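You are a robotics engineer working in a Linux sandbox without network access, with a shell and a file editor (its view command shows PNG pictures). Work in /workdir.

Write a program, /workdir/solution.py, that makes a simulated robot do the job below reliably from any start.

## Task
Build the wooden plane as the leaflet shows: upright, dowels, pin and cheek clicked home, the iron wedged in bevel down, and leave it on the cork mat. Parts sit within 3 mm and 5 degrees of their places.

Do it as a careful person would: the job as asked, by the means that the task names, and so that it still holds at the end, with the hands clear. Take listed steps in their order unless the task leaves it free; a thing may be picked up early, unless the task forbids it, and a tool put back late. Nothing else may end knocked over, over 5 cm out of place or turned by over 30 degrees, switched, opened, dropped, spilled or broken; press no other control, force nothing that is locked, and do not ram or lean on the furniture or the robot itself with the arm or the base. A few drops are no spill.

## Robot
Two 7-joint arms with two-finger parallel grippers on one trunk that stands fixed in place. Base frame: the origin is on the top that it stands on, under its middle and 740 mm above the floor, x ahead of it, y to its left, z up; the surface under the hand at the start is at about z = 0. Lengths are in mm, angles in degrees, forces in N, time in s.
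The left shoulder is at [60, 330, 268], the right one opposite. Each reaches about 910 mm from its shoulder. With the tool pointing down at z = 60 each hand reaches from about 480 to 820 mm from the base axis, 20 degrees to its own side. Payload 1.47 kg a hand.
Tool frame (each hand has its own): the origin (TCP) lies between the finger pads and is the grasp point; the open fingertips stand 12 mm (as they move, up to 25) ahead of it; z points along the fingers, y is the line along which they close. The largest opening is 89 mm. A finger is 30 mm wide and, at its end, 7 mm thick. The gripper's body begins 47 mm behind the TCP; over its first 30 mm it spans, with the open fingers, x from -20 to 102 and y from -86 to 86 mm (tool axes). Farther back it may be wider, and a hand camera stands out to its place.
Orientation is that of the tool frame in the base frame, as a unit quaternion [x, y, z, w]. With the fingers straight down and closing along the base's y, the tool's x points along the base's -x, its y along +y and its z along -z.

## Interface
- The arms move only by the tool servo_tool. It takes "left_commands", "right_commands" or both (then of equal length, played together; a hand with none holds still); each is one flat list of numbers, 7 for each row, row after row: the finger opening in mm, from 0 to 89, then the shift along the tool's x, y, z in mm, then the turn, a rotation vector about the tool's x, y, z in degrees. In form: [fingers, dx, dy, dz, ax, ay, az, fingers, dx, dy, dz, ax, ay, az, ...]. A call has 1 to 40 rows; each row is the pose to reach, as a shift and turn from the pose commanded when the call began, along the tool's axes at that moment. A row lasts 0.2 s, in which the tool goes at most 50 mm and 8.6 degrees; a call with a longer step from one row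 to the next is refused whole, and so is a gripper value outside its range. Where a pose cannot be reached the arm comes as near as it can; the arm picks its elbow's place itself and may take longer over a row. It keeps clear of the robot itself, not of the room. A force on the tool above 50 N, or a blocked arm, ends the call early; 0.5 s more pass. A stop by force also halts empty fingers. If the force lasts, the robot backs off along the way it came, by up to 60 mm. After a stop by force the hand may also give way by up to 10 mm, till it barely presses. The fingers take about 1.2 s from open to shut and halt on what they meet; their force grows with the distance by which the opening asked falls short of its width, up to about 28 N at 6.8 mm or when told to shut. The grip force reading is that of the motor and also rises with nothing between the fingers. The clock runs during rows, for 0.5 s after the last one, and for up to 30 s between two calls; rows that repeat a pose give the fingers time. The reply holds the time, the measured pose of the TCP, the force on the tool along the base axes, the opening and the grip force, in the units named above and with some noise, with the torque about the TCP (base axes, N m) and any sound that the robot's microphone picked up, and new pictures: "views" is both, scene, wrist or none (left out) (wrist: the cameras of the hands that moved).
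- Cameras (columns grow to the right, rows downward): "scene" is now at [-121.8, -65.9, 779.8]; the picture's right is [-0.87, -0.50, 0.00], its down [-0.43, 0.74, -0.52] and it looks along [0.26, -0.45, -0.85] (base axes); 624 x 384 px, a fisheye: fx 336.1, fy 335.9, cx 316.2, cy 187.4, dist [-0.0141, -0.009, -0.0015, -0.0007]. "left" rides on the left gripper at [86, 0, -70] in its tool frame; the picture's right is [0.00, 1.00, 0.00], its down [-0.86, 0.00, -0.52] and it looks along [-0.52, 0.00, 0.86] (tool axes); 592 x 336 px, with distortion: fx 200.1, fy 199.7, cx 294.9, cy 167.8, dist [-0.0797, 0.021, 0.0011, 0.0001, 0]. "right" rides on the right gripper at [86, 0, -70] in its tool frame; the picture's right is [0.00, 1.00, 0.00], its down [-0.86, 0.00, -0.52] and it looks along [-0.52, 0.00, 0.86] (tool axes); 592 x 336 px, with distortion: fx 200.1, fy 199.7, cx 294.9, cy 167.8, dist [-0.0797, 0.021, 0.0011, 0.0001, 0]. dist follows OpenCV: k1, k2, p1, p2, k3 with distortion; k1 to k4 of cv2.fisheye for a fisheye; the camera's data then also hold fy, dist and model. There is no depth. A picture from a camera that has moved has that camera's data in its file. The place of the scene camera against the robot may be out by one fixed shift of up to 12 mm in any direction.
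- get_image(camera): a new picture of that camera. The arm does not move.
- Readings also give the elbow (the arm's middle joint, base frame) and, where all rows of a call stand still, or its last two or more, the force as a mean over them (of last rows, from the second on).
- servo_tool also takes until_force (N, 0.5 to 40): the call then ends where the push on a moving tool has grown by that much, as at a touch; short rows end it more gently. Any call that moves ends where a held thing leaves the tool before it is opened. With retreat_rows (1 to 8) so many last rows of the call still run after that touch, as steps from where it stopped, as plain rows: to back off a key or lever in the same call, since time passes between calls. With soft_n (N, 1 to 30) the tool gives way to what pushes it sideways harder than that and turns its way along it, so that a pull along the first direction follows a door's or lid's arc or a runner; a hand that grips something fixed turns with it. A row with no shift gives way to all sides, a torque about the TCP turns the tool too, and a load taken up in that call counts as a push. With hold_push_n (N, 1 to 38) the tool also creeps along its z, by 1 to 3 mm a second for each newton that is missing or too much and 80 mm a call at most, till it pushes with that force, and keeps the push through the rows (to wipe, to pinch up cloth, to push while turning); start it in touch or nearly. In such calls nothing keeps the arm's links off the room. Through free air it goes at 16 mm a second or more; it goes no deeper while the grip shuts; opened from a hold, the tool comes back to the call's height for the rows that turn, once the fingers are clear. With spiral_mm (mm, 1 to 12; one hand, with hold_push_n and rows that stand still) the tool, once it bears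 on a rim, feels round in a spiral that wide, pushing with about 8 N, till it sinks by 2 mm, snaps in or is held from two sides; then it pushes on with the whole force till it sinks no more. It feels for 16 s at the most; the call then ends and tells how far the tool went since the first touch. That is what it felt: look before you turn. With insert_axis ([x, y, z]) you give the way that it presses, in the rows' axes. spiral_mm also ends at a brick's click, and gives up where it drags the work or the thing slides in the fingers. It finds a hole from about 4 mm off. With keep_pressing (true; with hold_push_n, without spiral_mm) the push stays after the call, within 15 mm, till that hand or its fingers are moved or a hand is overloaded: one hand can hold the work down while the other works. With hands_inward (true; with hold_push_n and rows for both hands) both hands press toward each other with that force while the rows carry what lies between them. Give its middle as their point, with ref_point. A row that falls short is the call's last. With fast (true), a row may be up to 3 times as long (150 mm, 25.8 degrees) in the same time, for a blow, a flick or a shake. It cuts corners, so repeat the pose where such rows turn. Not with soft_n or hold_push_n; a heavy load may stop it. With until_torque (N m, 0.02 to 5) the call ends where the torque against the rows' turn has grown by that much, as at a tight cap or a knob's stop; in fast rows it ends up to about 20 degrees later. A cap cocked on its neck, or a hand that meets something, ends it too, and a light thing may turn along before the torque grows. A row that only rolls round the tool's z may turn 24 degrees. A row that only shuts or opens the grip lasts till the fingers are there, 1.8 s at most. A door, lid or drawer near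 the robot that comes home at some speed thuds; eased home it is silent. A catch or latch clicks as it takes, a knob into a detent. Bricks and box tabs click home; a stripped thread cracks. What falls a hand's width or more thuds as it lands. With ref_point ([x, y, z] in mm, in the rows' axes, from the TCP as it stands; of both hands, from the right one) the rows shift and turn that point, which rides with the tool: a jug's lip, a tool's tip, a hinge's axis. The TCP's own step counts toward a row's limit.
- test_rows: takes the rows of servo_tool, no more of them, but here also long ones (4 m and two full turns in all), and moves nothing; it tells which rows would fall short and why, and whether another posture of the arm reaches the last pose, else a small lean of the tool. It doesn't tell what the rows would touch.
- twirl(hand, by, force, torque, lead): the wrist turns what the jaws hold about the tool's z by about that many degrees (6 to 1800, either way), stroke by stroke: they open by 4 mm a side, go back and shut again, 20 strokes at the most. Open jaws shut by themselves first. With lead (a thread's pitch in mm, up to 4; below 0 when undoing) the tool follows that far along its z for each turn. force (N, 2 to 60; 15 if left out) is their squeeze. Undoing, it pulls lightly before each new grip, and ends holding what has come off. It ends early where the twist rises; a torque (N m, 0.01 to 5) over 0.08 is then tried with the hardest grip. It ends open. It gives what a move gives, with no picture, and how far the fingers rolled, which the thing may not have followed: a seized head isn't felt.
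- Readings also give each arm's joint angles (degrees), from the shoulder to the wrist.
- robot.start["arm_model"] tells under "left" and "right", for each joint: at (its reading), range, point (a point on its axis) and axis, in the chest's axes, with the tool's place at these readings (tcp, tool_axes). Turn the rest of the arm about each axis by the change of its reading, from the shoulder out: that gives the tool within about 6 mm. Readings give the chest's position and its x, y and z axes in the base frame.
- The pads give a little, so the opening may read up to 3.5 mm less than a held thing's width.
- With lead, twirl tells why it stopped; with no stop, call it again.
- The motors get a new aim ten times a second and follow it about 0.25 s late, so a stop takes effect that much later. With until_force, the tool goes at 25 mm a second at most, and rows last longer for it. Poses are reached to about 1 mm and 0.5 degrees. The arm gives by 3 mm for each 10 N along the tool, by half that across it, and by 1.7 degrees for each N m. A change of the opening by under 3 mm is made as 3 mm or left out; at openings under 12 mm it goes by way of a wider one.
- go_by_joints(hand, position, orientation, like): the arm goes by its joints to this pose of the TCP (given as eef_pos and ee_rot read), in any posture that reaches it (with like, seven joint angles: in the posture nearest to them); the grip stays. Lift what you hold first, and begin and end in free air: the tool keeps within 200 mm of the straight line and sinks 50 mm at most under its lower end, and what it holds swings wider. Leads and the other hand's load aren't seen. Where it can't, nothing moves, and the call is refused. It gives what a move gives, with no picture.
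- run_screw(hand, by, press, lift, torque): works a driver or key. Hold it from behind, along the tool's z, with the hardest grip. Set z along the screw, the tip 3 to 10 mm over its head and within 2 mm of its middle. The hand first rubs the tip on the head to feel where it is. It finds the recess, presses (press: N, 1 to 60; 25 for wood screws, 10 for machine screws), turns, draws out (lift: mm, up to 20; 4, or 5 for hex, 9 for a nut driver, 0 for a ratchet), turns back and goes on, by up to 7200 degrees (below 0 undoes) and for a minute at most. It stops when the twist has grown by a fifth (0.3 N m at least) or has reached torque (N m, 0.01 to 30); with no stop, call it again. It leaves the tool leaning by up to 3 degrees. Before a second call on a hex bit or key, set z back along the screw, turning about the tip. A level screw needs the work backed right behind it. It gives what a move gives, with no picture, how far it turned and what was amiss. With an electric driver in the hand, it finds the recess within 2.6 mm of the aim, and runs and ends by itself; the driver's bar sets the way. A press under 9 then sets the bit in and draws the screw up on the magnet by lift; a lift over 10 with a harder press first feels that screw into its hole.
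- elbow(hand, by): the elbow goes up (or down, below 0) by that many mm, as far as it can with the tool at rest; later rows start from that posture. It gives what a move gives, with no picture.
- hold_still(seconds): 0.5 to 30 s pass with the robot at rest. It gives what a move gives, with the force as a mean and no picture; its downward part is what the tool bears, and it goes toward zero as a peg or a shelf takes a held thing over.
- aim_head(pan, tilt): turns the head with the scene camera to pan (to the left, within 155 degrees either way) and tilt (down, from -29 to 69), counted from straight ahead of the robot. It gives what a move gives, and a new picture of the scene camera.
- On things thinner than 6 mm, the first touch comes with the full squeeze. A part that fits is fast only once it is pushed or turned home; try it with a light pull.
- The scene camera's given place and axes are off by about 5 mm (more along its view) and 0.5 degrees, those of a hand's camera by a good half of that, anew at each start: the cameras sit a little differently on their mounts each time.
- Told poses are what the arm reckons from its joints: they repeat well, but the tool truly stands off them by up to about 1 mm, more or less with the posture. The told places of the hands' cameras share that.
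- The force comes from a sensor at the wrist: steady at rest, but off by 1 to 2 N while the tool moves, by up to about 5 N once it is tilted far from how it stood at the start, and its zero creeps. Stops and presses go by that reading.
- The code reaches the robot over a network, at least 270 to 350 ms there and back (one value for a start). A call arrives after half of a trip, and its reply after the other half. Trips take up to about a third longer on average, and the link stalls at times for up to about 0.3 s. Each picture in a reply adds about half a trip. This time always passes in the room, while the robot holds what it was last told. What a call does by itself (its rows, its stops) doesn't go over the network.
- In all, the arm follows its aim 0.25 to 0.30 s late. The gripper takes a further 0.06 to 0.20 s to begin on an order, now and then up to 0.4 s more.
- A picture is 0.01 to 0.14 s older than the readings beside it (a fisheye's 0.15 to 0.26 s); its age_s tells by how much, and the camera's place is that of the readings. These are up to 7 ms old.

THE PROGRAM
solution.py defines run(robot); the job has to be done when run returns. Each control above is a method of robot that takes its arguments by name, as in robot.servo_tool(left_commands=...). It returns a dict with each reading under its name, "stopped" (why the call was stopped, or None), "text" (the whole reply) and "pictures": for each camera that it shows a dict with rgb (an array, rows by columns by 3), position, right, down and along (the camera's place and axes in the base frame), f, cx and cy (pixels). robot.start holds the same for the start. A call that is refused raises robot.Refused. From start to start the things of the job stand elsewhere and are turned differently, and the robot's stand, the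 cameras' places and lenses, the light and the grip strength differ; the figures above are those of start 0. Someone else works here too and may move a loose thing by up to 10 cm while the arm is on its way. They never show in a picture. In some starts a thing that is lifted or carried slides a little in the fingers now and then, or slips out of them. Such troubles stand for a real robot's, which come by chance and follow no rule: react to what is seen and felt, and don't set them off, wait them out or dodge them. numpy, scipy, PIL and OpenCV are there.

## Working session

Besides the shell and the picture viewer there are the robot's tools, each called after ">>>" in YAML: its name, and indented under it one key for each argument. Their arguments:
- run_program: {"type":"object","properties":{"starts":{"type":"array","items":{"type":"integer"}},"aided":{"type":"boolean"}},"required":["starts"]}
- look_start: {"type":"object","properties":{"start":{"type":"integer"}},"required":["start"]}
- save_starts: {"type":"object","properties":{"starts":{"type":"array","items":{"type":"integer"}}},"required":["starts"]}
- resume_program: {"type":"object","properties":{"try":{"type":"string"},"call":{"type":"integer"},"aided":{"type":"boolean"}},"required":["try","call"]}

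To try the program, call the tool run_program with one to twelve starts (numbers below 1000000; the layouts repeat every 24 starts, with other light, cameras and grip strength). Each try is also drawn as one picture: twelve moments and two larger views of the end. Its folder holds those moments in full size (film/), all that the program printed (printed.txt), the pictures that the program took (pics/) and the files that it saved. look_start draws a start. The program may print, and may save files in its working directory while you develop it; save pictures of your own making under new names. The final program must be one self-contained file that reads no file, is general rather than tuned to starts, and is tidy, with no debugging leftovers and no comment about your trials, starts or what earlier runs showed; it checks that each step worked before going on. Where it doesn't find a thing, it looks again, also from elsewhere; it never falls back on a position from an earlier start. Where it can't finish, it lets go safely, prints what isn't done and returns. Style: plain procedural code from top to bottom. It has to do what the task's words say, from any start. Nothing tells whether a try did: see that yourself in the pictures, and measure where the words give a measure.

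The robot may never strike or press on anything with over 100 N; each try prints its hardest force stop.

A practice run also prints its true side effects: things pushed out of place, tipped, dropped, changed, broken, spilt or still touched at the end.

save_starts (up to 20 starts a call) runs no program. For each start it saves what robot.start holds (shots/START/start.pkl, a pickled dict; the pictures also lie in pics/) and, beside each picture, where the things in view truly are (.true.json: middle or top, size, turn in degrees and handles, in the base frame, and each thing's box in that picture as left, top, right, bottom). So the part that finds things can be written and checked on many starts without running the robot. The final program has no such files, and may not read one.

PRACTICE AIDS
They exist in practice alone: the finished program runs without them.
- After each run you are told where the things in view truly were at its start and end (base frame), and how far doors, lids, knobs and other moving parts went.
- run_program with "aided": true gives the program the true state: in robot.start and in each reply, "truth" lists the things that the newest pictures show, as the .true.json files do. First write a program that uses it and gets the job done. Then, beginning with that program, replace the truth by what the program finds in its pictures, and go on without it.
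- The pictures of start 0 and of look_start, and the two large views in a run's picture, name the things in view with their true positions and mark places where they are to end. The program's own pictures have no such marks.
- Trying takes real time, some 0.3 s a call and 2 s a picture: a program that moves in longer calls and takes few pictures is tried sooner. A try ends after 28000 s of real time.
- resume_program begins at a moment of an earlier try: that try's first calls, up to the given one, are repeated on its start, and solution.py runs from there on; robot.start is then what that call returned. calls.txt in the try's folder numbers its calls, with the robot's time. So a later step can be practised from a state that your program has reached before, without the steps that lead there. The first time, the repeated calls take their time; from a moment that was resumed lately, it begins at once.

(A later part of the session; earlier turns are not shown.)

```bash
cd /workdir; cat src/10_base* src/20_cam*
```

```text
"""Builds the wooden plane with the right arm and its hand camera.

Lengths are in mm, angles in degrees, forces in N; poses are 4 x 4 matrices.
A wooden part's frame has x toward the toe, y up from the sole and z across the plane,
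from the cherry cheek toward the walnut one, with z = 0 on the face that the part lies on.
The frames of the iron and the wedge lie in the middle of their undersides, with x toward the thin end.
The upright body's frame lies in the middle of its sole, with x toward the toe and z up.
"""
import itertools

import cv2
import numpy as np
from scipy.optimize import least_squares, minimize
from scipy.spatial import ConvexHull
from scipy.spatial.transform import Rotation

COLUMN = np.array([60.0, -330.0])
SHOULDER = np.array([60.0, -330.0, 268.0])
WRIST = np.array([0.0, 0.0, -247.0])
CAMERA = np.array([86.0, 0.0, -70.0])
MAST = [((-50, -28, 0), (76, 28, 120)), ((-40, -25, 120), (35, 25, 400))]
WALL_Y = -730.0
LEAFLET_HALF, LEAFLET_DEPTH, LEAFLET_HEIGHT = 210.0, 96.5, 265.0
MAT_TOP, REST_TOP, ROD = 4.0, 16.0, 55.0
HOLES = np.array([[76, 30], [54, 14], [-26, 16], [-72, 24], [6.9, 35]], float)
SLOTS = [68, 34, -34, -68, 0]
HEEL_END = [(-67, 52), (-87, 44), (-95, 24), (-95, 0)]
TOE_END = [(95, 0), (95, 30), (89, 45), (73, 52)]
WOOD = {
    "cherry": {"outline": HEEL_END + TOE_END, "thick": 9, "seat": 0, "holes": [0, 1, 2, 3, 4]},
    "heel": {"outline": HEEL_END + [(20, 0), (-32, 52)], "thick": 40, "seat": 9, "holes": [2, 3]},
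    "toe": {"outline": TOE_END + [(51, 52), (28, 3), (28, 0)], "thick": 40, "seat": 9, "holes": [0, 1]},
    "walnut": {"outline": HEEL_END + TOE_END, "thick": 9, "seat": 49, "holes": [0, 1, 2, 3, 4]},
}
# ln(red / green) and ln(green / blue), counted from those of the blue table.
TINTS = {"cherry": (0.62, 0.58), "walnut": (0.445, 0.38), "heel": (0.40, 0.49), "toe": (0.40, 0.49),
         "block": (0.305, 0.465), "dowel": (0.265, 0.355), "iron": (0.18, 0.17), "leaflet": (0.18, 0.17),
         "cork": (0.46, 0.66)}

state = {}


class Setback(Exception):
    """What spoilt one try at a step."""


# ---------------------------------------------------------------- geometry

def shift(x, y, z):
    pose = np.eye(4)
    pose[:3, 3] = x, y, z
    return pose


def turn(x=0.0, y=0.0, z=0.0):
    """The turn by this rotation vector."""
    pose = np.eye(4)
    pose[:3, :3] = cv2.Rodrigues(np.radians(np.array([x, y, z], float)))[0]
    return pose


def flat(x, y, z, yaw):
    return shift(x, y, z) @ turn(z=yaw)


def down(yaw=0.0, lean=0.0):
    """Fingers down with the camera looking toward yaw; a positive lean tips them that way."""
    return turn(z=yaw) @ turn(y=180.0 - lean)


def polar(bearing, radius, height, yaw=0.0, lean=0.0):
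    """A tool pose counted from the arm's column; at yaw 0 the camera looks toward the column."""
    return flat(*COLUMN, height, bearing) @ shift(radius, 0, 0) @ down(180 + yaw, lean)


def inverse(pose):
    return np.linalg.inv(pose)


def apply(pose, points):
    return np.asarray(points, float) @ pose[:3, :3].T + pose[:3, 3]


def rotation_vector(pose):
    return Rotation.from_matrix(pose[:3, :3]).as_rotvec(degrees=True)


def yaw_of(pose):
    return float(np.degrees(np.arctan2(pose[1, 0], pose[0, 0])))


def wrap(angle):
    return (angle + 180.0) % 360.0 - 180.0


def apart(first, second):
    """The distance and the angle between two poses."""
    return (float(np.linalg.norm(first[:3, 3] - second[:3, 3])),
            float(np.linalg.norm(rotation_vector(inverse(first) @ second))))


def raised(pose, height):
    return shift(0, 0, height) @ pose


def unit(vector):
    return np.asarray(vector, float) / np.linalg.norm(vector)


def prism(outline, low, high):
    return np.array([(x, y, z) for z in (low, high) for x, y in outline], float)


def rectangle(half_x, half_y):
    return [(-half_x, -half_y), (half_x, -half_y), (half_x, half_y), (-half_x, half_y)]


def ring(radius, count):
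    angles = np.linspace(0, 2 * np.pi, count, endpoint=False)
    return radius * np.c_[np.cos(angles), np.sin(angles)]


def tip_ahead(width):
    """How far the fingertips stand ahead of the TCP at this opening."""
    return float(np.sqrt(55.0 ** 2 - (width / 2 - 9.0) ** 2) - 30.5)


# ---------------------------------------------------------------- the arm's model

def joint_chain(angles):
    """The tool's pose, and a point and the axis of each joint, at these joint angles."""
    model = state["model"]
    carried, points, axes = shift(*state["chest"]), [], []
    for point, axis, reading, angle in zip(model["point"], model["axis"], model["at"], angles):
        point, axis = np.array(point), unit(axis)
        points.append(apply(carried, point))
        axes.append(carried[:3, :3] @ axis)
        carried = carried @ shift(*point) @ turn(*(axis * (angle - reading))) @ shift(*-point)
    tool = shift(*model["tcp"])
    tool[:3, :3] = Rotation.from_matrix(np.array(model["tool_axes"]).T).as_matrix()
    return carried @ tool, np.array(points), np.array(axes)


def solve_joints(pose, swivel):
    """Joint angles for a pose with the third joint at swivel, or None."""
    wrist = apply(pose, WRIST)[:2] - COLUMN
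    angles = np.array([np.degrees(np.arctan2(wrist[1], wrist[0])), -20, 0, 145, 0, 55, 0], float)
    tool, _, axes = joint_chain(angles)
    angles[6] = rotation_vector(pose @ inverse(tool)) @ axes[6]
    for _ in range(80):
        angles[2] += np.clip(swivel - angles[2], -6, 6)
        tool, points, axes = joint_chain(angles)
        error = np.r_[pose[:3, 3] - tool[:3, 3], 200 * np.radians(rotation_vector(pose @ inverse(tool)))]
        if np.linalg.norm(error) < 0.2 and abs(angles[2] - swivel) < 1e-6:
            return np.r_[wrap(angles[:3]), angles[3], wrap(angles[4:])]
        jacobian = np.vstack([np.cross(axes, tool[:3, 3] - points).T, 200 * axes.T])
        jacobian[:, 2] = 0
        step = np.degrees(jacobian.T @ np.linalg.solve(jacobian @ jacobian.T + 25 * np.eye(6), error))
        angles += step * min(1.0, 15 / (np.abs(step).max() + 1e-9))
    return None


def posture_for(poses):
    """The strain of the posture that stays farthest off the joints' ends at these poses, and its first angles."""
    low = np.array([-165, -70, -165, 20, -120, 12, -155])
    high = np.array([165, 70, 165, 174, 120, 150, 155])
    best, least = None, np.inf
    for swivel in (0, 35, -35, 70, -70):
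        strain, solutions = 0.04 * abs(swivel), []
        for pose in poses:
            angles = solve_joints(pose, swivel) if strain < least else None
            if angles is None:
                strain = np.inf
                break
            over = np.maximum(low - angles, 0) + np.maximum(angles - high, 0)
            strain += over @ [1, 0.2, 1, 1, 0.2, 0.2, 0.5] + 0.003 * abs(angles[6]) + 5 * max(angles[3] - 180, 0)
            solutions.append(angles)
        if strain < least:
            best, least = solutions[0], strain
    return least, best


def hand_corners(opening):
    """Points in the tool's frame that span the fingers, the camera and the wrist."""
    finger, knuckle = opening / 2 + 8, opening / 2 + 42
    corners = [(x, y, z) for x in (-18, 18) for y, z in ((finger, tip_ahead(opening)), (knuckle, -47), (knuckle, -77))]
    corners += [(x, 33, z) for x in (-33, 33) for z in (-150, -295)]
    corners += [(102, 25, -47), (105, 25, -100), (47, 0, -295), (-47, 0, -295)]
    return np.array([(x, side * y, z) for x, y, z in corners for side in (-1, 1)])


def room_at(points):
    """How far each of the points stays from the wall, the column, the mast and the leaflet."""
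    room = np.minimum(points[:, 1] - WALL_Y, np.linalg.norm(points[:, :2] - COLUMN, axis=1) - 45)
    for low, high in MAST:
        room = np.minimum(room, np.maximum(np.subtract(low, points), np.subtract(points, high)).max(1))
    if "leaflet" in state["at"]:
        x, y, z = apply(inverse(state["at"]["leaflet"]), points).T
        room = np.minimum(room, np.max([z * LEAFLET_DEPTH / LEAFLET_HEIGHT - y, np.abs(x) - LEAFLET_HALF,
                                        z - LEAFLET_HEIGHT], axis=0))
    return room


def awkwardness(pose, opening):
    """How near a tool pose brings the arm to its joints' ends, to its own column and to the room."""
    off_column = np.linalg.norm(apply(pose, hand_corners(89))[:, :2] - COLUMN, axis=1).min()
    return (posture_for([pose])[0] + 2 * max(10 - room_at(apply(pose, hand_corners(opening))).min(), 0)
            + 2 * max(72 - off_column, 0))


def grip_costs(grips, places, opening):
    """For each grip, a tool pose in a part's frame, how awkward it is with the part at these places."""
    return np.array([0.3 * rank + sum(awkwardness(place @ grip, opening) for place in places)
                     for rank, grip in enumerate(grips)])


def between(start, end, step=30.0, step_turn=6.0):
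    """Evenly spaced poses on the straight way from start to end."""
    distance, angle = apart(start, end)
    count = int(max(1, np.ceil(distance / step), np.ceil(angle / step_turn)))
    change = inverse(start) @ end
    return [start @ shift(*(change[:3, 3] * k / count)) @ turn(*(rotation_vector(change) * k / count))
            for k in range(1, count + 1)]


def curve(start, end, lift, outward, level):
    """Poses on a curve round the arm's column; its middle is lifted, bowed outward and levelled as told."""
    ends = []
    for pose in (start, end):
        x, y = pose[:2, 3] - COLUMN
        bearing, yaw = np.degrees(np.arctan2(y, x)), np.degrees(np.arctan2(-pose[0, 1], pose[1, 1]))
        tilt = rotation_vector(inverse(down(yaw)) @ pose)
        ends.append(np.array([bearing, np.hypot(x, y), pose[2, 3], wrap(yaw - bearing - 180), *tilt]))
    ends[0][3] = wrap(ends[0][3] + state["roll"]) - state["roll"]
    poses = []
    for along in np.linspace(0, 1, 25):
        bearing, radius, height, yaw, *tilt = ends[0] + (ends[1] - ends[0]) * along
        bow = min(1.0, 1.3 * np.sin(np.pi * along))
        poses.append(polar(bearing, radius + outward * bow, height + lift * bow, yaw)
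                     @ turn(*(np.array(tilt) * (1 - level * bow))))
    return poses


def way(start, end):
    """Rows from one hover to another that keep the hand and its load clear, and the arm from folding up."""
    corners = np.vstack([hand_corners(state["opening"])] + ([state["held"]["corners"]] if state["held"] else []))

    def trouble(bows):
        cost = 0.1 * bows[0] + 0.1 * abs(bows[1]) + 5 * bows[2]
        for pose in curve(start, end, *bows):
            points = apply(pose, corners)
            cost += 3 * max(15 - room_at(points).min(), 0) + max(state["clear height"] - points[:, 2].min(), 0)
            cost += max(230 - np.linalg.norm(apply(pose, WRIST) - SHOULDER), 0)
        return cost

    poses = [start]
    for pose in curve(start, end, *min(itertools.product((0, 40, 90), (0, -30, 30), (0, 1)), key=trouble)):
        distance, angle = apart(poses[-1], pose)
        if distance > 15 or angle > 3:
            poses += between(poses[-1], pose, 40, 8)
    return poses[1:] + between(poses[-1], end)


# ---------------------------------------------------------------- moving

def measured(reply, hand="right"):
    pose = shift(*reply[hand + "_eef_pos"])
    pose[:3, :3] = Rotation.from_quat(reply[hand + "_ee_rot"]).as_matrix()
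    return pose


def take_in(reply):
    state["tool"] = state["aim"] = measured(reply)
    state["left"] = measured(reply, "left")
    state["width"], state["force"] = reply["right_width"], np.array(reply["right_wrist_force"])
    state["roll"] = reply["right_joint angles"][6]
    state["heard"] += str(reply.get("heard") or "")
    return reply


def rows_for(poses, start, opening):
    rows = []
    for pose in poses:
        change = inverse(start) @ pose
        rows += [opening, *change[:3, 3], *rotation_vector(change)]
    return [float(value) for value in rows]


def follow(poses, rest=1, **options):
    """Plays the poses as rows, repeats the last one rest times, and tells why it stopped early, if it did."""
    poses = list(poses) + [poses[-1]] * rest
    while True:
        start, part, poses = state["aim"], poses[:40], poses[40:]
        rows = rows_for(part, start, state["opening"])
        stopped = take_in(state["robot"].servo_tool(right_commands=rows, **options))["stopped"] or ""
        if "row's line" in stopped:
            line = [pose for a, b in zip([start] + part, part) for pose in between(a, b, 0.25)]
            state["aim"] = min(line, key=lambda pose: np.linalg.norm(pose[:3, 3] - state["tool"][:3, 3]))
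        elif not stopped:
            state["aim"] = part[-1]
        if state["held"] and ("left the tool" in stopped or state["width"] < state["held"]["width"] - 4):
            state["let go"], state["held"] = state["tool"], None
            log("   DROPPED", state["tool"][:3, 3])
            raise Setback("the part slipped out of the fingers")
        if stopped or not poses:
            return stopped


def glide(poses):
    """Follows poses through free air and tells whether the last one was reached."""
    for _ in range(2):
        stopped = follow(poses)
        distance, angle = apart(poses[-1], state["tool"])
        if not stopped and distance < 2 and angle < 2:
            return True
        state["aim"] = state["tool"]
        if stopped or distance > 15:
            break
        poses = between(state["aim"], poses[-1])
    return False


def move(pose, step=30.0):
    if not glide(between(state["aim"], pose, step)):
        raise Setback("the hand was kept from a pose")


def feel(pose, force, step=3.0):
    """Goes straight toward a pose and tells whether the push grew by force on the way."""
    return bool(follow(between(state["aim"], pose, step, step), rest=2, until_force=force))


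def set_fingers(opening):
    state["opening"] = opening
    follow([state["aim"]], rest=2)


def reach_of(*poses):
    """Whether the arm reaches the poses "now", only "in another posture", or "not at all"."""
    text = state["robot"].test_rows(right_commands=rows_for(poses, state["aim"], state["opening"]))["text"]
    return "now" if "fall short" not in text else "not at all" if "no clear posture" in text else "in another posture"


def take_posture(pose, *later):
    """Goes by the joints to a pose, in a posture that suits the later poses too; tells whether it got there."""
    like = posture_for([pose, *later])[1]
    if like is not None:
        try:
            take_in(state["robot"].go_by_joints(
                hand="right", position=[float(v) for v in pose[:3, 3]],
                orientation=[float(v) for v in Rotation.from_matrix(pose[:3, :3]).as_quat()],
                like=[float(v) for v in like]))
        except state["robot"].Refused:
            pass
    return apart(pose, state["tool"])[0] < 60 and glide(between(state["aim"], pose))


def travel(pose, *later):
    """Goes from one hover to another; tells whether it got there with the later poses in reach."""
    if glide(way(state["aim"], pose)):
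        reach = reach_of(*later) if later else "now"
        if reach != "in another posture":
            return reach == "now"
    return take_posture(pose, *later) and (not later or reach_of(*later) == "now")


# ---------------------------------------------------------------- the hand camera

def look():
    """A new picture of the hand camera, taken at rest."""
    told = state["robot"].get_image(camera="right")["pictures"]["right"]
    pose = shift(*told["position"])
    pose[:3, :3] = np.array([told["right"], told["down"], told["along"]], float).T
    return develop({"rgb": np.asarray(told["rgb"], np.float32), "told": pose, "tool": state["tool"],
                    "lens": np.array([told["f"], told["fy"], told["cx"], told["cy"]], float),
                    "dist": np.array(told["dist"], float), "width": state["width"]})


def develop(picture):
    """Adds the tint of each pixel, and a mask of the pixels that the hand itself does not cover."""
    logs = np.log(cv2.GaussianBlur(picture["rgb"], (0, 0), 0.7) + 4)
    tint = np.dstack([logs[..., 0] - logs[..., 1], logs[..., 1] - logs[..., 2]])
    if "blue" not in state:
        bluest = np.median(tint[tint.sum(-1) < np.percentile(tint.sum(-1), 15)], 0)
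        state["blue"] = np.median(tint[np.linalg.norm(tint - bluest, axis=-1) < 0.1], 0)
    picture["tint"] = tint - state["blue"]
    picture["clear"] = np.pad(np.ones(np.array(tint.shape[:2]) - 4, np.float32), 2)
    picture["clear"][int(project(picture, apply(picture["tool"], [38, 0, -52]))[1]) - 2:] = 0
    half, tip = picture["width"] / 2, tip_ahead(picture["width"])
    profiles = [[(half - 1, tip + 1), (half + 8, tip + 1), (half - 1, tip - 45), (half + 16, tip - 45)],
                [(half - 1, tip - 40), (half + 22, tip - 36), (min(half, 20) - 1, -52), (half + 36, -52)]]
    for profile, side in itertools.product(profiles, (-1, 1)):
        picture = masked(picture, apply(picture["tool"], [(x, side * y, z) for x in (-17, 18) for y, z in profile]))
    return picture


def masked(picture, corners):
    """The picture with a convex solid taken out of its clear pixels."""
    hull = cv2.convexHull(project(picture, corners).astype(np.int32))
    clear = cv2.fillConvexPoly(picture["clear"].copy(), hull, 0)
    return {**picture, "clear": cv2.polylines(clear, [hull], True, 0, 4)}


def camera_pose(picture, mount=None):
    mount = state["mount"] if mount is None else mount
    return picture["told"] @ shift(*mount[:3]) @ turn(*mount[3:])


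def project(picture, points, mount=None):
    """The pixels of points in the base frame; those outside the lens' field land far off."""
    local = apply(inverse(camera_pose(picture, mount)), points)
    depth = np.maximum(local[..., 2], 1e-3)
    x, y = np.clip(local[..., 0] / depth, -3, 3), np.clip(local[..., 1] / depth, -3, 3)
    k1, k2, p1, p2, k3 = picture["dist"]
    r2 = x * x + y * y
    radial = 1 + k1 * r2 + k2 * r2 ** 2 + k3 * r2 ** 3
    fx, fy, cx, cy = picture["lens"]
    return np.stack([fx * (x * radial + 2 * p1 * x * y + p2 * (r2 + 2 * x * x)) + cx,
                     fy * (y * radial + p1 * (r2 + 2 * y * y) + 2 * p2 * x * y) + cy], -1)


def sample(image, pixels):
    """The image's values at pixels of any shape; 0 outside of it."""
    pixels = np.asarray(pixels, np.float32)
    grid = pixels.reshape(-1, pixels.shape[-2], 2)
    values = cv2.remap(image, grid[..., 0], grid[..., 1], cv2.INTER_LINEAR)
    return values.reshape(pixels.shape[:-1] + image.shape[2:])


def plane_grid(pose, half_x, half_y, step):
    """Points of a regular grid in the x-y plane of a pose, with y along the rows."""
    x, y = np.meshgrid(np.arange(-half_x, half_x + 1e-6, step), np.arange(-half_y, half_y + 1e-6, step))
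    return apply(pose, np.stack([x, y, np.zeros_like(x)], -1))


def likeness(picture, name):
    """For each pixel, from 0 to 1, how much its tint is that of the named thing."""
    if name == "wedge":
        return np.clip((picture["tint"][..., 0] - 0.85) / 0.15, 0, 1).astype(np.float32)
    if name == "pin":
        return np.clip((picture["tint"] @ [-1, 1] - 0.28) / 0.12, 0, 1).astype(np.float32)
    if name in ("body", "upright"):
        return np.max([likeness(picture, part) for part in ("cherry", "heel", "walnut")], axis=0)
    tint = np.array(TINTS[name], np.float32)
    spread = 0.05 + 0.09 * np.linalg.norm(tint)
    return np.exp(-(np.linalg.norm(picture["tint"] - tint, axis=-1) / spread) ** 4 / 2).astype(np.float32)


def share(picture, name, points):
    """How much of the points is in view, and how much of that has the named thing's tint."""
    pixels = project(picture, points)
    clear = sample(picture["clear"], pixels)
    return float(clear.mean()), float((sample(likeness(picture, name), pixels) * clear).sum() / (clear.sum() + 1e-6))


def inner_points(outline, height, inset=3.0):
    """Points spread over the inside of an outline."""
    outline = np.array(outline, np.float32)
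    (x0, y0), (x1, y1) = outline.min(0), outline.max(0)
    return np.array([(x, y, height) for x in np.arange(x0, x1, 3.0) for y in np.arange(y0, y1, 3.0)
                     if cv2.pointPolygonTest(outline, (float(x), float(y)), True) >= inset])
```

```bash
cd /workdir; cat src/30_holes* src/40_outline* 
```

```text
# ---------------------------------------------------------------- parts with holes

def hole_centre(picture, pose, radius):
    """The middle of a dark hole near the origin of pose, in that pose's x-y plane, or None."""
    red = np.ascontiguousarray(picture["rgb"][..., 0])
    pixel = np.linalg.norm(pose[:3, 3] - picture["told"][:3, 3]) / picture["lens"][0]
    rim = radius + 1.2 + 1.2 * pixel
    local = plane_grid(np.eye(4), rim + 2, rim + 2, 0.4)
    distance = np.linalg.norm(local, axis=-1)
    for _ in range(6):
        patch = sample(red, project(picture, apply(pose, local)))
        ring = patch[(distance > rim) & (distance < rim + 2)]
        light, dark = np.median(ring), np.percentile(patch[distance < radius], 15)
        if dark > 0.6 * light - 2:
            return None
        weight = np.clip((0.75 * light + 0.25 * dark - patch) / (0.5 * (light - dark)), 0, 1) * (distance < rim)
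        miss = (local * weight[..., None]).sum((0, 1)) / weight.sum()
        pose = pose @ shift(*miss)
    seen = np.sqrt(weight.sum() * 0.16 / np.pi)
    if abs(seen - radius) > 0.9 + 0.3 * pixel or np.percentile(ring, 4) < 0.55 * light or np.linalg.norm(miss) > 0.2:
        return None
    return pose[:3, 3]


def holes_at(picture, height, near, reach):
    """All holes in wood that the picture shows at this height, within reach of near."""
    grid = plane_grid(shift(near[0], near[1], height), reach, reach, 1.0)
    view = sample(picture["rgb"], project(picture, grid))
    red = cv2.GaussianBlur(view[..., 0], (0, 0), 1.0)
    distance = np.hypot(*np.mgrid[-9:10, -9:10])
    ring = cv2.erode(red, ((distance > 7.4) & (distance < 8.6)).astype(np.uint8))
    darkness = (cv2.GaussianBlur(red, (0, 0), 1.5) + 2) / (ring + 1e-3)
    warm = cv2.blur(view[..., 0], (17, 17)) > 1.15 * cv2.blur(view[..., 2], (17, 17))
    lowest = (darkness == cv2.erode(darkness, np.ones((9, 9), np.uint8))) & (darkness < 0.75) & warm
    holes = []
    for point in grid[lowest]:
        centre = hole_centre(picture, shift(*point), 4.5)
        if centre is not None and all(np.linalg.norm(centre - other) > 4 for other in holes):
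            holes.append(centre)
    return np.array(holes).reshape(-1, 3)


def align(model, seen, height):
    """The flat pose that best lays the model's points on the seen ones."""
    model, seen = model[:, 0] + 1j * model[:, 1], seen[:, 0] + 1j * seen[:, 1]
    spin = np.vdot(model - model.mean(), seen - seen.mean())
    origin = seen.mean() - model.mean() * spin / abs(spin)
    return flat(origin.real, origin.imag, height, np.degrees(np.angle(spin)))


def hole_patterns(holes, pattern, slack):
    """Flat poses that lay the pattern on the holes, each with its (pattern index, hole) pairs."""
    found = {}
    for (i, j), (a, b) in itertools.product(itertools.combinations(range(len(pattern)), 2),
                                            itertools.permutations(range(len(holes)), 2)):
        if abs(np.linalg.norm(pattern[i] - pattern[j]) - np.linalg.norm(holes[a] - holes[b])) > 2 * slack:
            continue
        pose = align(pattern[[i, j]], holes[[a, b]], 0)
        gaps = np.linalg.norm(apply(pose, np.c_[pattern, np.zeros(len(pattern))])[:, None, :2] - holes[:, :2], axis=-1)
        pairs = tuple((k, int(gaps[k].argmin())) for k in range(len(pattern)) if gaps[k].min() < 1.5 * slack)
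        if len(pairs) >= 2:
            found[pairs] = align(pattern[[k for k, _ in pairs]], holes[[h for _, h in pairs]], 0)
    return [(pose, [(k, holes[h]) for k, h in pairs]) for pairs, pose in found.items()]


def find_wood(picture, name, near, reach, foot, slack=1.2):
    """A wooden part lying at height foot: its pose and the holes seen of it, or None."""
    part = WOOD[name]
    holes = holes_at(picture, foot + part["thick"], near, reach)
    face = inner_points(part["outline"], part["thick"])
    best, best_score = None, 0.0
    for pose, pairs in hole_patterns(holes, HOLES[part["holes"]], slack):
        if len(pairs) >= min(3, len(part["holes"])):
            in_view, alike = share(picture, name, apply(raised(pose, foot), face))
            score = alike + 0.05 * len(pairs)
            if in_view > 0.5 and alike > (0.3 if len(pairs) > 3 else 0.6) and score > best_score:
                best, best_score = (raised(pose, foot), pairs), score
    return best


def fit_mount(sightings, pose):
    """Fits the camera's mount to the cherry cheek's holes as (picture, hole, pixel); gives the miss in pixels."""
    def misses(values):
        part = flat(values[6], values[7], pose[2, 3], values[8])
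        gaps = [project(picture, apply(part, [*HOLES[hole], 9]), values[:6]) - pixel
                for picture, hole, pixel in sightings]
        return np.r_[np.concatenate(gaps), 0.2 * values[:6] / [4, 4, 4, 0.4, 0.4, 0.4]]

    fit = least_squares(misses, np.r_[state["mount"], pose[:2, 3], yaw_of(pose)], loss="soft_l1", f_scale=0.4)
    state["mount"] = fit.x[:6]
    return float(np.sqrt(np.mean(fit.fun[:-6] ** 2)))


# ---------------------------------------------------------------- things by their outlines

def silhouette(picture, corners, pose):
    """Points along the outline that a convex solid shows, and their outward directions in the picture."""
    local = apply(inverse(camera_pose(picture)) @ pose, corners)
    rays = local[:, :2] / np.maximum(local[:, 2:], 1.0)
    hull = corners[cv2.convexHull(rays.astype(np.float32), returnPoints=False)[:, 0]]
    points, ahead = [], []
    for start, end in zip(hull, np.roll(hull, -1, 0)):
        count = int(np.ceil(np.linalg.norm(end - start) / 2.5))
        points += [start + (end - start) * (k + 0.5) / count for k in range(count)]
        ahead += [unit(end - start)] * count
    points = np.array(points)
    along = project(picture, apply(pose, points + ahead)) - project(picture, apply(pose, points))
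    along /= np.linalg.norm(along, axis=1, keepdims=True) + 1e-9
    return points, np.c_[along[:, 1], -along[:, 0]]


def hidden(points, eye, corners):
    """Which of the points a convex solid hides from the eye."""
    planes = ConvexHull(corners).equations
    slope = (points - eye) @ planes[:, :3].T + 1e-9
    crossing = -(planes[:, :3] @ eye + planes[:, 3] + 0.3) / slope
    return np.where(slope < 0, crossing, 0).max(1) < np.where(slope > 0, crossing, 1).min(1).clip(max=1)


def edges_near(picture, alike, pixels, normals, reach):
    """Where along each normal the thing's tint ends, in pixels, whether it clearly does, and whether it is in view."""
    steps = np.arange(-reach - 4, reach + 4.1, 0.5)
    lines = pixels[:, None] + steps[:, None] * normals[:, None]
    tint, colour = sample(alike, lines), sample(picture["rgb"], lines)
    places = np.arange(8, len(steps) - 8)
    fall = tint[:, places[:, None] - [3, 4, 5, 6]].mean(2) - tint[:, places[:, None] + [3, 4, 5, 6]].mean(2)
    best = places[(fall - 0.01 * np.abs(steps[places])).argmax(1)]
    rows, window = np.arange(len(pixels))[:, None], best[:, None] + np.arange(-4, 5)
    slope = np.square(colour[rows, window + 1] - colour[rows, window - 1]).sum(2) ** 2 + 1e-6
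    clear = sample(picture["clear"], lines)[rows, window].min(1) > 0.9
    return (slope * steps[window]).sum(1) / slope.sum(1), clear & (fall.max(1) > 0.5), clear


def edges_seen(picture, alike, solids, pose, reach):
    """Rows of (point on the solids' outline, its normal in the picture, the edge's place along that), and how many could be seen."""
    found, in_view, eye = [], 0, apply(inverse(pose), picture["told"][:3, 3])
    for name, corners in solids:
        points, normals = silhouette(picture, corners, pose)
        shown = ~np.any([hidden(points, eye, other) for _, other in solids], axis=0)
        pixels = project(picture, apply(pose, points))
        offsets, good, clear = edges_near(picture, alike[name], pixels, normals, reach)
        found.append(np.c_[points, normals, (pixels * normals).sum(1) + offsets][good & shown])
        in_view += np.sum(clear & shown)
    return np.vstack(found), in_view


def fit_outline(pictures, solids, pose, tilting=False):
    """Moves a pose till its solids, as (name, corners), lie on what is seen; also gives the share that fits."""
    def moved(values):
        return pose @ (shift(*values[:3]) @ turn(*values[3:]) if tilting else flat(*values[:2], 0, values[2]))

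    def misses(values):
        gaps = [(project(picture, apply(moved(values), rows[:, :3])) * rows[:, 3:5]).sum(1) - rows[:, 5]
                for picture, rows in zip(pictures, found)]
        return np.r_[np.concatenate(gaps), 0.05 * values]

    count = 6 if tilting else 3
    alikes = [{name: likeness(picture, name) for name, _ in solids} for picture in pictures]
    for reach in (7, 4, 2, 2):
        found, in_view = zip(*(edges_seen(picture, alike, solids, pose, reach) for picture, alike in zip(pictures, alikes)))
        if sum(map(len, found)) < 10:
            return pose, 0.0
        fit = least_squares(misses, np.zeros(count), loss="cauchy", f_scale=reach / 4)
        pose = moved(fit.x)
    return pose, float(np.sum(np.abs(fit.fun[:-count]) < 1) / sum(in_view))


def middle_of(outline):
    return np.r_[(np.min(outline, 0) + np.max(outline, 0)) / 2, 0.0]


def places_for(picture, name, outline, height, near, reach, count=2):
    """The flat poses, at height 0, in which an outline at that height best covers its tint, as (score, pose)."""
    step, middle = 3.0, middle_of(outline)
    outline = np.c_[outline, np.zeros(len(outline))] - middle
    size = int(np.linalg.norm(outline, axis=1).max() / step) + 4
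    grid = plane_grid(shift(near[0], near[1], height), reach + size * step, reach + size * step, step)
    pixels = project(picture, grid)
    view = sample(picture["clear"], pixels) * (2 * sample(likeness(picture, name), pixels) - 1)
    yaws, scores = np.arange(-180, 180, 4.0), []
    for yaw in yaws:
        inside = np.zeros((2 * size + 1, 2 * size + 1), np.uint8)
        corners = apply(turn(z=yaw), outline)[:, :2] / step + size
        cv2.fillConvexPoly(inside, np.round(corners * 16).astype(np.int32), 1, shift=4)
        rim = cv2.dilate(inside, np.ones((7, 7), np.uint8)) - inside
        scores.append(cv2.matchTemplate(view, (inside / inside.sum() - 0.5 * rim / rim.sum()).astype(np.float32),
                                        cv2.TM_CCORR))
    scores, places = np.array(scores), []
    for _ in range(count):
        k, row, column = np.unravel_index(scores.argmax(), scores.shape)
        if scores[k, row, column] > 0.3:
            places.append((float(scores[k, row, column]),
                           flat(*grid[row + size, column + size, :2], 0, yaws[k]) @ shift(*-middle)))
        scores[np.abs(wrap(yaws - yaws[k])) < 25, max(row - 8, 0):row + 9, max(column - 8, 0):column + 9] = -1
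    return places
```

```bash
cd /workdir; cat src/50_find* src/55_rod* src/57_loose*
```

```text
# ---------------------------------------------------------------- finding things

STAND = shift(0, 29, 0) @ turn(x=90)
BED = shift(20, 0, 0) @ turn(y=45)
MAT = prism(rectangle(128, 123), 0, MAT_TOP)
BLADES = {
    "iron": np.array([(x, y, z) for y in (-19, 19) for x, z in ((-62, 0), (-62, 4), (55, 0), (62, 4))], float),
    "wedge": np.array([(x, y, z) for y in (-19, 19) for x, z in ((-45, 0), (-45, 19), (45, 0), (45, 2))], float),
}


def wood_solid(name, foot=0.0):
    return name, prism(WOOD[name]["outline"], foot, foot + WOOD[name]["thick"])


def shape_of(name):
    """A thing's solids, and the outline that it shows from above with that outline's height."""
    if name in WOOD:
        return [wood_solid(name)], WOOD[name]["outline"], WOOD[name]["thick"]
    if name == "block":
        return [(name, prism(rectangle(82, 22), 0, 24))], rectangle(82, 22), 24
    if name in BLADES:
        return [(name, BLADES[name])], rectangle(BLADES[name][:, 0].max(), 19), BLADES[name][:, 2].mean() * 2
    if name == "upright":
        return [(tint, apply(STAND, corners)) for tint, corners in state["built"]], rectangle(95, 29), 40
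    top = max(corners[:, 2].max() for tint, corners in state["built"] if tint in WOOD)
    return state["built"], WOOD["cherry"]["outline"], (9 + top) / 2


def laid(name, pose):
    """A pose brought to the height of what the thing lies on there: the blades' rest, the mat or the table."""
    middle = apply(inverse(state["at"]["mat"]) @ pose, middle_of(shape_of(name)[1]))
    foot = REST_TOP if pose[2, 3] > REST_TOP - 1 else MAT_TOP if np.abs(middle[:2]).max() < 125 else 0.0
    return raised(pose, foot - pose[2, 3])


def stamp_darkness(picture, pose):
    """How dark the marks are near the iron's end at -x, where the butt bears the maker's name."""
    patch = sample(picture["rgb"][..., 1].copy(), project(picture, plane_grid(pose @ shift(-51, 0, 4), 8, 13, 0.5)))
    lines = patch.mean(0)
    return float(1 - lines.min() / np.median(lines))


def on_holes(picture, pose, holes):
    """A pose shifted so that its empty holes, as points in its frame, lie on those that are seen."""
    places = [pose @ shift(*hole) for hole in holes]
    misses = [seen - place[:3, 3] for place in places if (seen := hole_centre(picture, place, 4.5)) is not None]
    log("   hole misses", np.array(misses)[:, :2].ravel() if misses else None)
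    return shift(*np.median(misses, 0)) @ pose if misses else pose


def spot(picture, name, guess):
    """The exact pose of a thing that lies near a guess, or None."""
    solids, outline, top = shape_of(name)
    near = apply(guess, middle_of(outline))
    if state["held"]:
        picture = masked(picture, apply(picture["tool"], state["held"]["corners"]))
    if name in WOOD:
        found = find_wood(picture, name, near, 130, guess[2, 3])
        return found and found[0]
    starts = [guess] + [laid(name, raised(pose, foot)) for foot in ((REST_TOP, 0) if name in BLADES else [guess[2, 3]])
                        for _, pose in places_for(picture, name, outline, foot + top, near, 120)]
    shapes = [solids] + ([[(name, prism(outline, top - 0.5, top))]] if name == "block" else [])
    pose, fitting = max((fit_outline([picture], shape, start) for shape in shapes for start in starts), key=lambda fit: fit[1])
    log("   spot", name, pose[:3, 3], "%.2f share %.2f" % (yaw_of(pose), fitting))
    if fitting < (0.6 if name in BLADES else 0.35):
        return None
    other_way = pose @ turn(z=180)
    if name == "iron" and stamp_darkness(picture, other_way) > stamp_darkness(picture, pose):
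        return fit_outline([picture], solids, other_way)[0]
    if name == "block":
        empty = [(slot, 0, 24) for number, slot in enumerate(SLOTS) if number not in state["in block"]]
        return on_holes(picture, other_way if apart(pose, guess)[1] > 90 else pose, empty)
    if name == "body":
        return on_holes(picture, pose, [(*hole, 9) for hole in HOLES[len(solids) - 1:]])
    return pose


def survey(bearings):
    """Takes pictures of the table from points round the arm's column."""
    state["survey"] = []
    for bearing in bearings:
        travel(polar(bearing, 250 if abs(bearing) > 30 else 210, 240, 0, -10))
        state["survey"].append(look())


def guesses_for(name):
    """The likeliest places of a thing in the survey's pictures."""
    _, outline, top = shape_of(name)
    places, guesses, foot = [], [], REST_TOP if name in BLADES else MAT_TOP / 2
    for picture in state["survey"]:
        places += places_for(picture, name, outline, foot + top, picture["tool"][:2, 3], 220)
    for _, pose in sorted(places, key=lambda place: -place[0]):
        middle = apply(pose, [middle_of(outline)])
        is_new = all(np.linalg.norm(middle - apply(other, middle_of(outline))) > 40 for other in guesses)
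        if is_new and room_at(middle)[0] > 15 and np.linalg.norm(middle[0, :2] - COLUMN) < 480:
            guesses.append(laid(name, raised(pose, foot)))
    return guesses[:3]


def places_of(name):
    """Where a thing was last seen, or else its likeliest places."""
    return [state["at"][name]] if name in state["at"] else guesses_for(name)


def behind_mast(tool, height):
    """Whether the mast hides the place of a grip from the camera that hovers over it."""
    low, high = MAST[0]
    around = np.c_[tool[:2, 3] + ring(30, 8), np.full(8, tool[2, 3])]
    return hidden(around, apply(raised(tool, height), CAMERA), np.array(list(itertools.product(*zip(low, high))))).any()


def hover_over(pose, grips, target, height):
    """Brings the hand over the easiest grip that the arm reaches, and gives that grip, or None."""
    places = [pose] if target is None else [pose, target]
    costs = grip_costs(grips, places, 68) if len(grips) != 1 else np.zeros(1)
    costs = costs + [30 * behind_mast(pose @ grip, height) for grip in grips]
    log("   costs", np.array(costs))
    for rank in np.argsort(costs)[:16]:
        grip, hover = grips[rank], raised(pose @ grips[rank], height)
        if (costs[rank] < 150 and room_at(apply(hover, hand_corners(state["opening"]))).min() > 3
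                and all(reach_of(place @ grip) != "not at all" for place in places) and travel(hover, pose @ grip)):
            return grip
    return None


def search(name, grips, target, height):
    """Looks for a thing and hovers over it; gives its pose and a grip that also suits the target, or None."""
    state["opening"] = state["opening"] if state["held"] else 89
    guesses = places_of(name)
    for bearings in ((80, 45, 0, -45, -85), (-100, -65, -25, 25, 65), None):
        for guess in guesses:
            for _ in range(4):
                grip = hover_over(guess, grips, target, height)
                pose = None if grip is None else spot(look(), name, guess)
                if pose is None:
                    break
                log("   found", name, pose[:3, 3], "%.2f" % yaw_of(pose), truth_of(name, pose))
                distance, angle = apart(pose, guess)
                guess = state["at"][name] = laid(name, pose)
                if distance < 12 and angle < 8 and abs(guess[2, 3] - pose[2, 3]) < 0.1:
                    return pose, grip
        if bearings:
            survey(bearings)
            guesses = guesses_for(name)
    return None


def drag(name):
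    """Draws a wooden part that cannot be gripped where it lies toward easy reach, under the shut fingertips."""
    points = inner_points(WOOD[name]["outline"], WOOD[name]["thick"], 16)
    found = search(name, [pinch(*point, yaw, lean, 0) for point in points[[len(points) // 2, 0, -1]]
                          for lean in (0, -25, 25) for yaw in range(0, 360, 45)], None, 90)
    if found:
        tool = found[0] @ found[1]
        x, y = tool[:2, 3] - COLUMN
        bearing = np.clip(np.degrees(np.arctan2(y, x)), -90, 65)
        pull = (polar(bearing, 180 + 0.9 * abs(bearing), tool[2, 3]) - tool)[:3, 3]
        pull *= min(1.0, 70 / np.linalg.norm(pull))
        set_fingers(0)
        move(raised(tool, 15))
        if feel(raised(tool, -8), 6, 1):
            follow([state["aim"]] * 8 + between(state["aim"], shift(*pull) @ state["aim"], 4), hold_push_n=7)
        move(raised(state["tool"], 90))
        state["at"][name] = shift(*pull) @ found[0]
    return bool(found)


def locate(name, grips, target=None, height=100.0):
    """Finds a thing, hovers over it, and gives its pose and a grip that also suits the target."""
    found = search(name, grips, target, height)
    if found is None and name in WOOD and drag(name):
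        found = search(name, grips, target, height)
    if found is None:
        raise Setback(f"the {name} was not found within reach")
    return found


def find_surroundings():
    """Finds the leaflet's foot and the mat."""
    board = [(x, y + back, z) for x in (-LEAFLET_HALF, LEAFLET_HALF) for back in (0, 2)
             for y, z in ((0, 0), (LEAFLET_DEPTH, LEAFLET_HEIGHT))]
    for bearing in (0, 20, -20):
        travel(polar(bearing, 205, 270, 0, -15))
        picture = look()
        feet = places_for(picture, "leaflet", rectangle(LEAFLET_HALF, 5), 0, COLUMN + [320, 0], 180, 1)
        mats = places_for(picture, "cork", rectangle(125, 125), MAT_TOP, COLUMN + [105, 0], 120, 1)
        if feet and mats:
            foot, mat = feet[0][1], mats[0][1]
            foot = foot @ turn(z=0 if foot[0, 1] > 0 else 180) @ shift(0, -5, 0)
            state["at"]["leaflet"] = fit_outline([picture], [("leaflet", np.array(board))], foot)[0]
            mat = mat @ turn(z=-90 * round(yaw_of(mat) / 90))
            state["at"]["mat"] = fit_outline([picture], [("cork", MAT)], mat)[0]
            return
    raise Setback("the leaflet and the mat were not found")


def calibrate():
    """Finds how the camera sits on its mount, from views of the cherry cheek's holes from five sides."""
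    for _ in range(3):
        sightings, views, cheek = [], 0, None
        for x, y, z, yaw, lean in ((205, 0, 230, 180, 0), (200, -20, 110, -90, 0), (200, 70, 200, -90, 25),
                                   (200, -70, 200, 90, 25), (200, 20, 110, 90, 0)):
            travel(shift(COLUMN[0] + x, COLUMN[1] + y, z) @ down(yaw, lean))
            picture = look()
            found = find_wood(picture, "cherry", state["at"]["mat"][:2, 3], 220, MAT_TOP, 2.5)
            if found:
                cheek, views = found[0], views + 1
                sightings += [(picture, hole, project(picture, point)) for hole, point in found[1]]
        if views >= 3:
            miss = fit_mount(sightings, cheek)
            log("   mount", views, miss, state["mount"])
            if miss < 0.45:
                state["at"]["cherry"] = cheek
                return
            state["mount"] = np.zeros(6)
    raise Setback("the cherry cheek was not seen well enough to check the camera on it")


# ---------------------------------------------------------------- a rod that has left the fingers

def rod_solid(number):
    name, radius = ("pin", 5) if number == 4 else ("dowel", 4)
    return name, prism(ring(radius, 16), 0, ROD)


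def placed_solids(apart_from=None):
    """The solids, in the base frame, of the body, the block with its rods, and the parts that wait their turn."""
    body, block = "upright" if "upright" in state["at"] else "body", state["at"]["block"]
    things = [(state["at"][body], shape_of(body)[0]), (block, shape_of("block")[0])]
    things += [(block @ shift(SLOTS[number], 0, 8), [rod_solid(number)]) for number in state["in block"]]
    others = {"heel", "toe", "walnut", *BLADES} - {apart_from, *dict(state["built"])}
    things += [(pose, shape_of(name)[0]) for name in sorted(others) for pose in places_of(name)[:1]]
    return [(name, apply(pose, corners)) for pose, solids in things for name, corners in solids]


def depth_in(corners, points):
    """How deep each of the points lies in a convex solid; below 0 outside of it."""
    planes = ConvexHull(corners).equations
    return -(points @ planes[:, :3].T + planes[:, 3]).max(-1)


def streaks(picture, name):
    """For each pixel, how much it looks like part of a thin thing of the named tint."""
    narrow, wide = (cv2.morphologyEx(likeness(picture, name), cv2.MORPH_OPEN,
                                     cv2.getStructuringElement(cv2.MORPH_ELLIPSE, (size, size))) for size in (3, 19))
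    return np.clip(narrow - wide, 0, 1)


def along_axis(middle, axis):
    """The pose of a rod with this middle and axis: its origin is at the lower end and its y is level."""
    axis = axis if axis[2] >= 0 else -axis
    return (flat(*middle, np.degrees(np.arctan2(axis[1], axis[0]))) @ turn(y=np.degrees(np.arccos(min(axis[2], 1.0))))
            @ shift(0, 0, -ROD / 2))


def rod_in(pictures, number, near):
    """The pose of a loose rod that pictures from several sides show round a point, or None."""
    if len(pictures) < 2:
        return None
    name, solids = rod_solid(number)[0], placed_solids()
    for corners in [corners for other, corners in solids if other == name]:
        pictures = [masked(picture, corners) for picture in pictures]
    sharp = [streaks(picture, name) for picture in pictures]
    soft = [cv2.GaussianBlur(streak, (0, 0), 2.5) for streak in sharp]

    def seen(maps, points):
        """The maps' values at the points, and where they are in view."""
        pixels = [project(picture, points) for picture in pictures]
        return (np.array([sample(values, at) for values, at in zip(maps, pixels)]),
                np.array([sample(picture["clear"], at) > 0.9 for picture, at in zip(pictures, pixels)]))

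    def agreed(points):
        values, clear = seen(sharp, points)
        return np.where(clear, values, 1).min(0) * (clear.sum(0) >= 2) * (points[..., 2] > 0)

    space = np.vstack([plane_grid(shift(near[0], near[1], z), 140, 140, 2.5) for z in np.arange(4, 64, 4)])
    points = space[agreed(space) > 0.5]
    points = points[room_at(points) > np.where(points[:, 2] > 14, 10, 2)]
    points = points[np.all([depth_in(corners, points) < -2.5 for _, corners in solids], axis=0)]
    points = points[::len(points) // 1500 + 1]
    if len(points) == 0:
        return None
    axes = np.array([(turn(z=yaw) @ turn(y=tilt))[:3, 2] for tilt in range(0, 91, 10)
                     for yaw in np.linspace(0, 360, int(36 * np.sin(np.radians(tilt))) + 1, endpoint=False)])
    steps = np.linspace(-26, 26, 14)[:, None]
    scores = np.array([agreed(points[:, None] + steps * axis).mean(1) for axis in axes])
    axis, point = np.unravel_index(scores.argmax(), scores.shape)
    line, wider = np.r_[points[point], 20 * axes[axis]], np.arange(-37.0, 38.0)[:, None]
    weights = seen(soft, line[:3] + wider * axes[axis])[1] * np.sign(ROD / 2 - np.abs(wider.T))
    line = minimize(lambda line: -np.sum(seen(soft, line[:3] + wider * unit(line[3:]))[0] * weights), line,
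                    method="Nelder-Mead", options={"initial_simplex": line + np.vstack([np.zeros(6), 2 * np.eye(6)])}).x
    score = (scores.max() + agreed(line[:3] + steps * unit(line[3:])).mean()) / 2
    log("      rod", line[:3], unit(line[3:]), "%.2f" % score)
    return along_axis(line[:3], unit(line[3:])) if score > 0.72 else None


def views_round(point, height):
    """Pictures of a point of the table from up to three sides."""
    x, y = point[:2] - COLUMN
    bearing, radius = np.degrees(np.arctan2(y, x)), np.clip(np.hypot(x, y), 190, 420)
    views = [polar(bearing, radius, height, yaw, -10) for yaw in (-70, 0, 70)]
    return [look() for view in views if room_at(apply(view, hand_corners(89))).min() > 3 and travel(view)]


def seek(finder, which, middle, places, height):
    """Looks round each place in turn, then all over the table, till the finder gives a loose part's pose."""
    state["opening"] = 89
    for place in places + [polar(bearing, 260, 0) for bearing in (0, 35, -35, 70, -70, 100)]:
        pose = finder(views_round(place[:3, 3], height), which, place[:3, 3])
        if pose is not None:
            point = apply(pose, middle)
            far = np.linalg.norm((point - place[:3, 3])[:2]) > 80
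            closer = finder(views_round(point, height), which, point) if far else None
            return pose if closer is None else closer
    return None


def tops_of_things(apart_from=None):
    """Points all over the tops of the things among which a part may have fallen."""
    solids = [corners for _, corners in placed_solids(apart_from)] + [apply(state["at"]["mat"], MAT)]
    return np.vstack([inner_points(cv2.convexHull(corners[:, :2].astype(np.float32))[:, 0], corners[:, 2].max(), 0)
                      for corners in solids])


def free_of(tops, tools, opening, floor=25):
    """Those of the tool poses in which the hand meets neither these tops nor the table; its body stays above floor."""
    half, tip, corners = opening / 2, tip_ahead(opening), hand_corners(opening)
    body, finger = corners[corners[:, 2] < 0], [(half, tip), (half + 8, tip), (half, -47), (half + 25, -47)]
    hand = [body] + [[(x, side * y, z) for x in (-17, 17) for y, z in finger] for side in (-1, 1)]
    hand += [state["held"]["corners"]] if state["held"] else []
    return [tool for tool in tools if apply(tool, body)[:, 2].min() > floor and apply(tool, corners)[:, 2].min() > -3
            and all(depth_in(part, apply(inverse(raised(tool, 2.5)), tops)).max() < 0 for part in hand)]


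# ---------------------------------------------------------------- a larger part that has left the fingers

def patch_maps(picture, name):
    """Where large patches have the thing's tint, and how far each pixel lies from their rims (4 where unseen)."""
    disc, clear = cv2.getStructuringElement(cv2.MORPH_ELLIPSE, (5, 5)), (picture["clear"] > 0.9).astype(np.uint8)
    patch = (cv2.medianBlur(likeness(picture, name), 5) > 0.75).astype(np.uint8)
    patch = cv2.morphologyEx(cv2.morphologyEx(patch, cv2.MORPH_OPEN, disc), cv2.MORPH_CLOSE, disc, iterations=2)
    rim = (cv2.dilate(patch, np.ones((3, 3), np.uint8)) - patch) * clear
    distance = np.minimum(cv2.distanceTransform(1 - rim, cv2.DIST_L2, 3), 10)
    return np.where(clear, patch, 0.6).astype(np.float32), np.where(clear, distance, 4).astype(np.float32)


def outline_misfit(pictures, maps, corners):
    """For each set of a convex solid's corners, how many pixels its outline lies off the patches on average."""
    misfit = np.maximum(-corners[..., 2].min(1) - 1, 0)
    for picture, (patch, distance) in zip(pictures, maps):
        pixels = project(picture, corners)
        hull = np.take_along_axis(pixels, (pixels @ ring(1, 24).T).argmax(1)[..., None], 1)
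        sides = np.roll(hull, -1, 1) - hull
        lengths = np.linalg.norm(sides, axis=-1)
        off = np.mean([sample(distance - 4, hull + sides * along) + 4 for along in (0.1, 0.37, 0.63, 0.9)], 0)
        bare = 0.4 - sample(patch - 0.6, 0.7 * hull + 0.3 * pixels.mean(1, keepdims=True))
        misfit += ((off * lengths).sum(1) / (lengths.sum(1) + 1e-6) + 6 * bare.mean(1)) / len(pictures)
    return misfit


def tumbled_pose(pictures, name, near):
    """The pose of a part that may lie any way round, from pictures of several sides round a point, or None."""
    if len(pictures) < 2:
        return None
    corners, chance = shape_of(name)[0][0][1], np.random.default_rng(0)
    for other, solid in placed_solids(name):
        if TINTS.get(other) == TINTS.get(name) and other in WOOD:
            pictures = [masked(picture, solid) for picture in pictures]
    maps, middle = [patch_maps(picture, name) for picture in pictures], corners.mean(0)
    space = np.vstack([plane_grid(shift(near[0], near[1], z), 200, 200, 4) for z in np.arange(2, 100, 5)])
    votes = np.array([sample(patch, project(picture, space)) for picture, (patch, _) in zip(pictures, maps)])
    points = space[(votes.min(0) > 0.5) & (votes.max(0) > 0.9)]
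    points = points[room_at(points) > 5]
    if len(points) == 0:
        return None

    def judged(places, turns):
        misfit = outline_misfit(pictures, maps, places[:, None] + (corners - middle) @ turns.inv().as_matrix())
        return misfit + 10 * (turns.as_matrix()[:, 2, 2] < 0) * (name not in ("heel", "toe"))

    places, turns = chance.choice(points, 20000), Rotation.random(20000, chance)
    best = np.argsort(judged(places, turns))[:200]
    for size in np.geomspace(1, 0.03, 40):
        parents, steps = np.repeat(best, 10), size * np.tile(np.linspace(0, 1, 10), len(best))[:, None]
        places = places[parents] + 12 * steps * chance.normal(size=(len(parents), 3))
        turns = Rotation.from_rotvec(0.4 * steps * chance.normal(size=(len(parents), 3))) * turns[parents]
        misfits = judged(places, turns)
        best = misfits.reshape(-1, 10).argmin(1) + 10 * np.arange(len(best))
    starts = []
    for k in best[np.argsort(misfits[best])]:
        start = shift(*places[k]) @ turn(*turns[k].as_rotvec(degrees=True))
        if len(starts) < 10 and all(max(apart(start, other)) > 15 for other in starts):
            starts.append(start)
    solids = [(name, corners)]
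    pose, fitting = max((fit_outline(pictures, solids, start @ shift(*-middle), True) for start in starts), key=lambda fit: fit[1])
    log("      tumbled", name, apply(pose, middle), "yaw %d tilt %d share %.2f" % (yaw_of(pose), np.degrees(np.arccos(min(pose[2, 2], 1))), fitting), truth_of(name, pose))
    if pose[2, 2] > 0.95:
        feet = (0, MAT_TOP, MAT_TOP + WOOD[name]["seat"] if name in WOOD else REST_TOP)
        levels = [flat(*apply(pose, middle)[:2], foot, yaw_of(pose)) @ shift(*-middle[:2], 0) for foot in feet]
        level = max((fit_outline(pictures, solids, start) for start in levels), key=lambda fit: fit[1])
        log("      level", level[0][:3, 3], "%.2f" % level[1])
        pose, fitting = level if level[1] > fitting - 0.06 else (pose, fitting)
    return pose if fitting > 0.55 and room_at(apply(pose, [middle]))[0] > 8 else None
```

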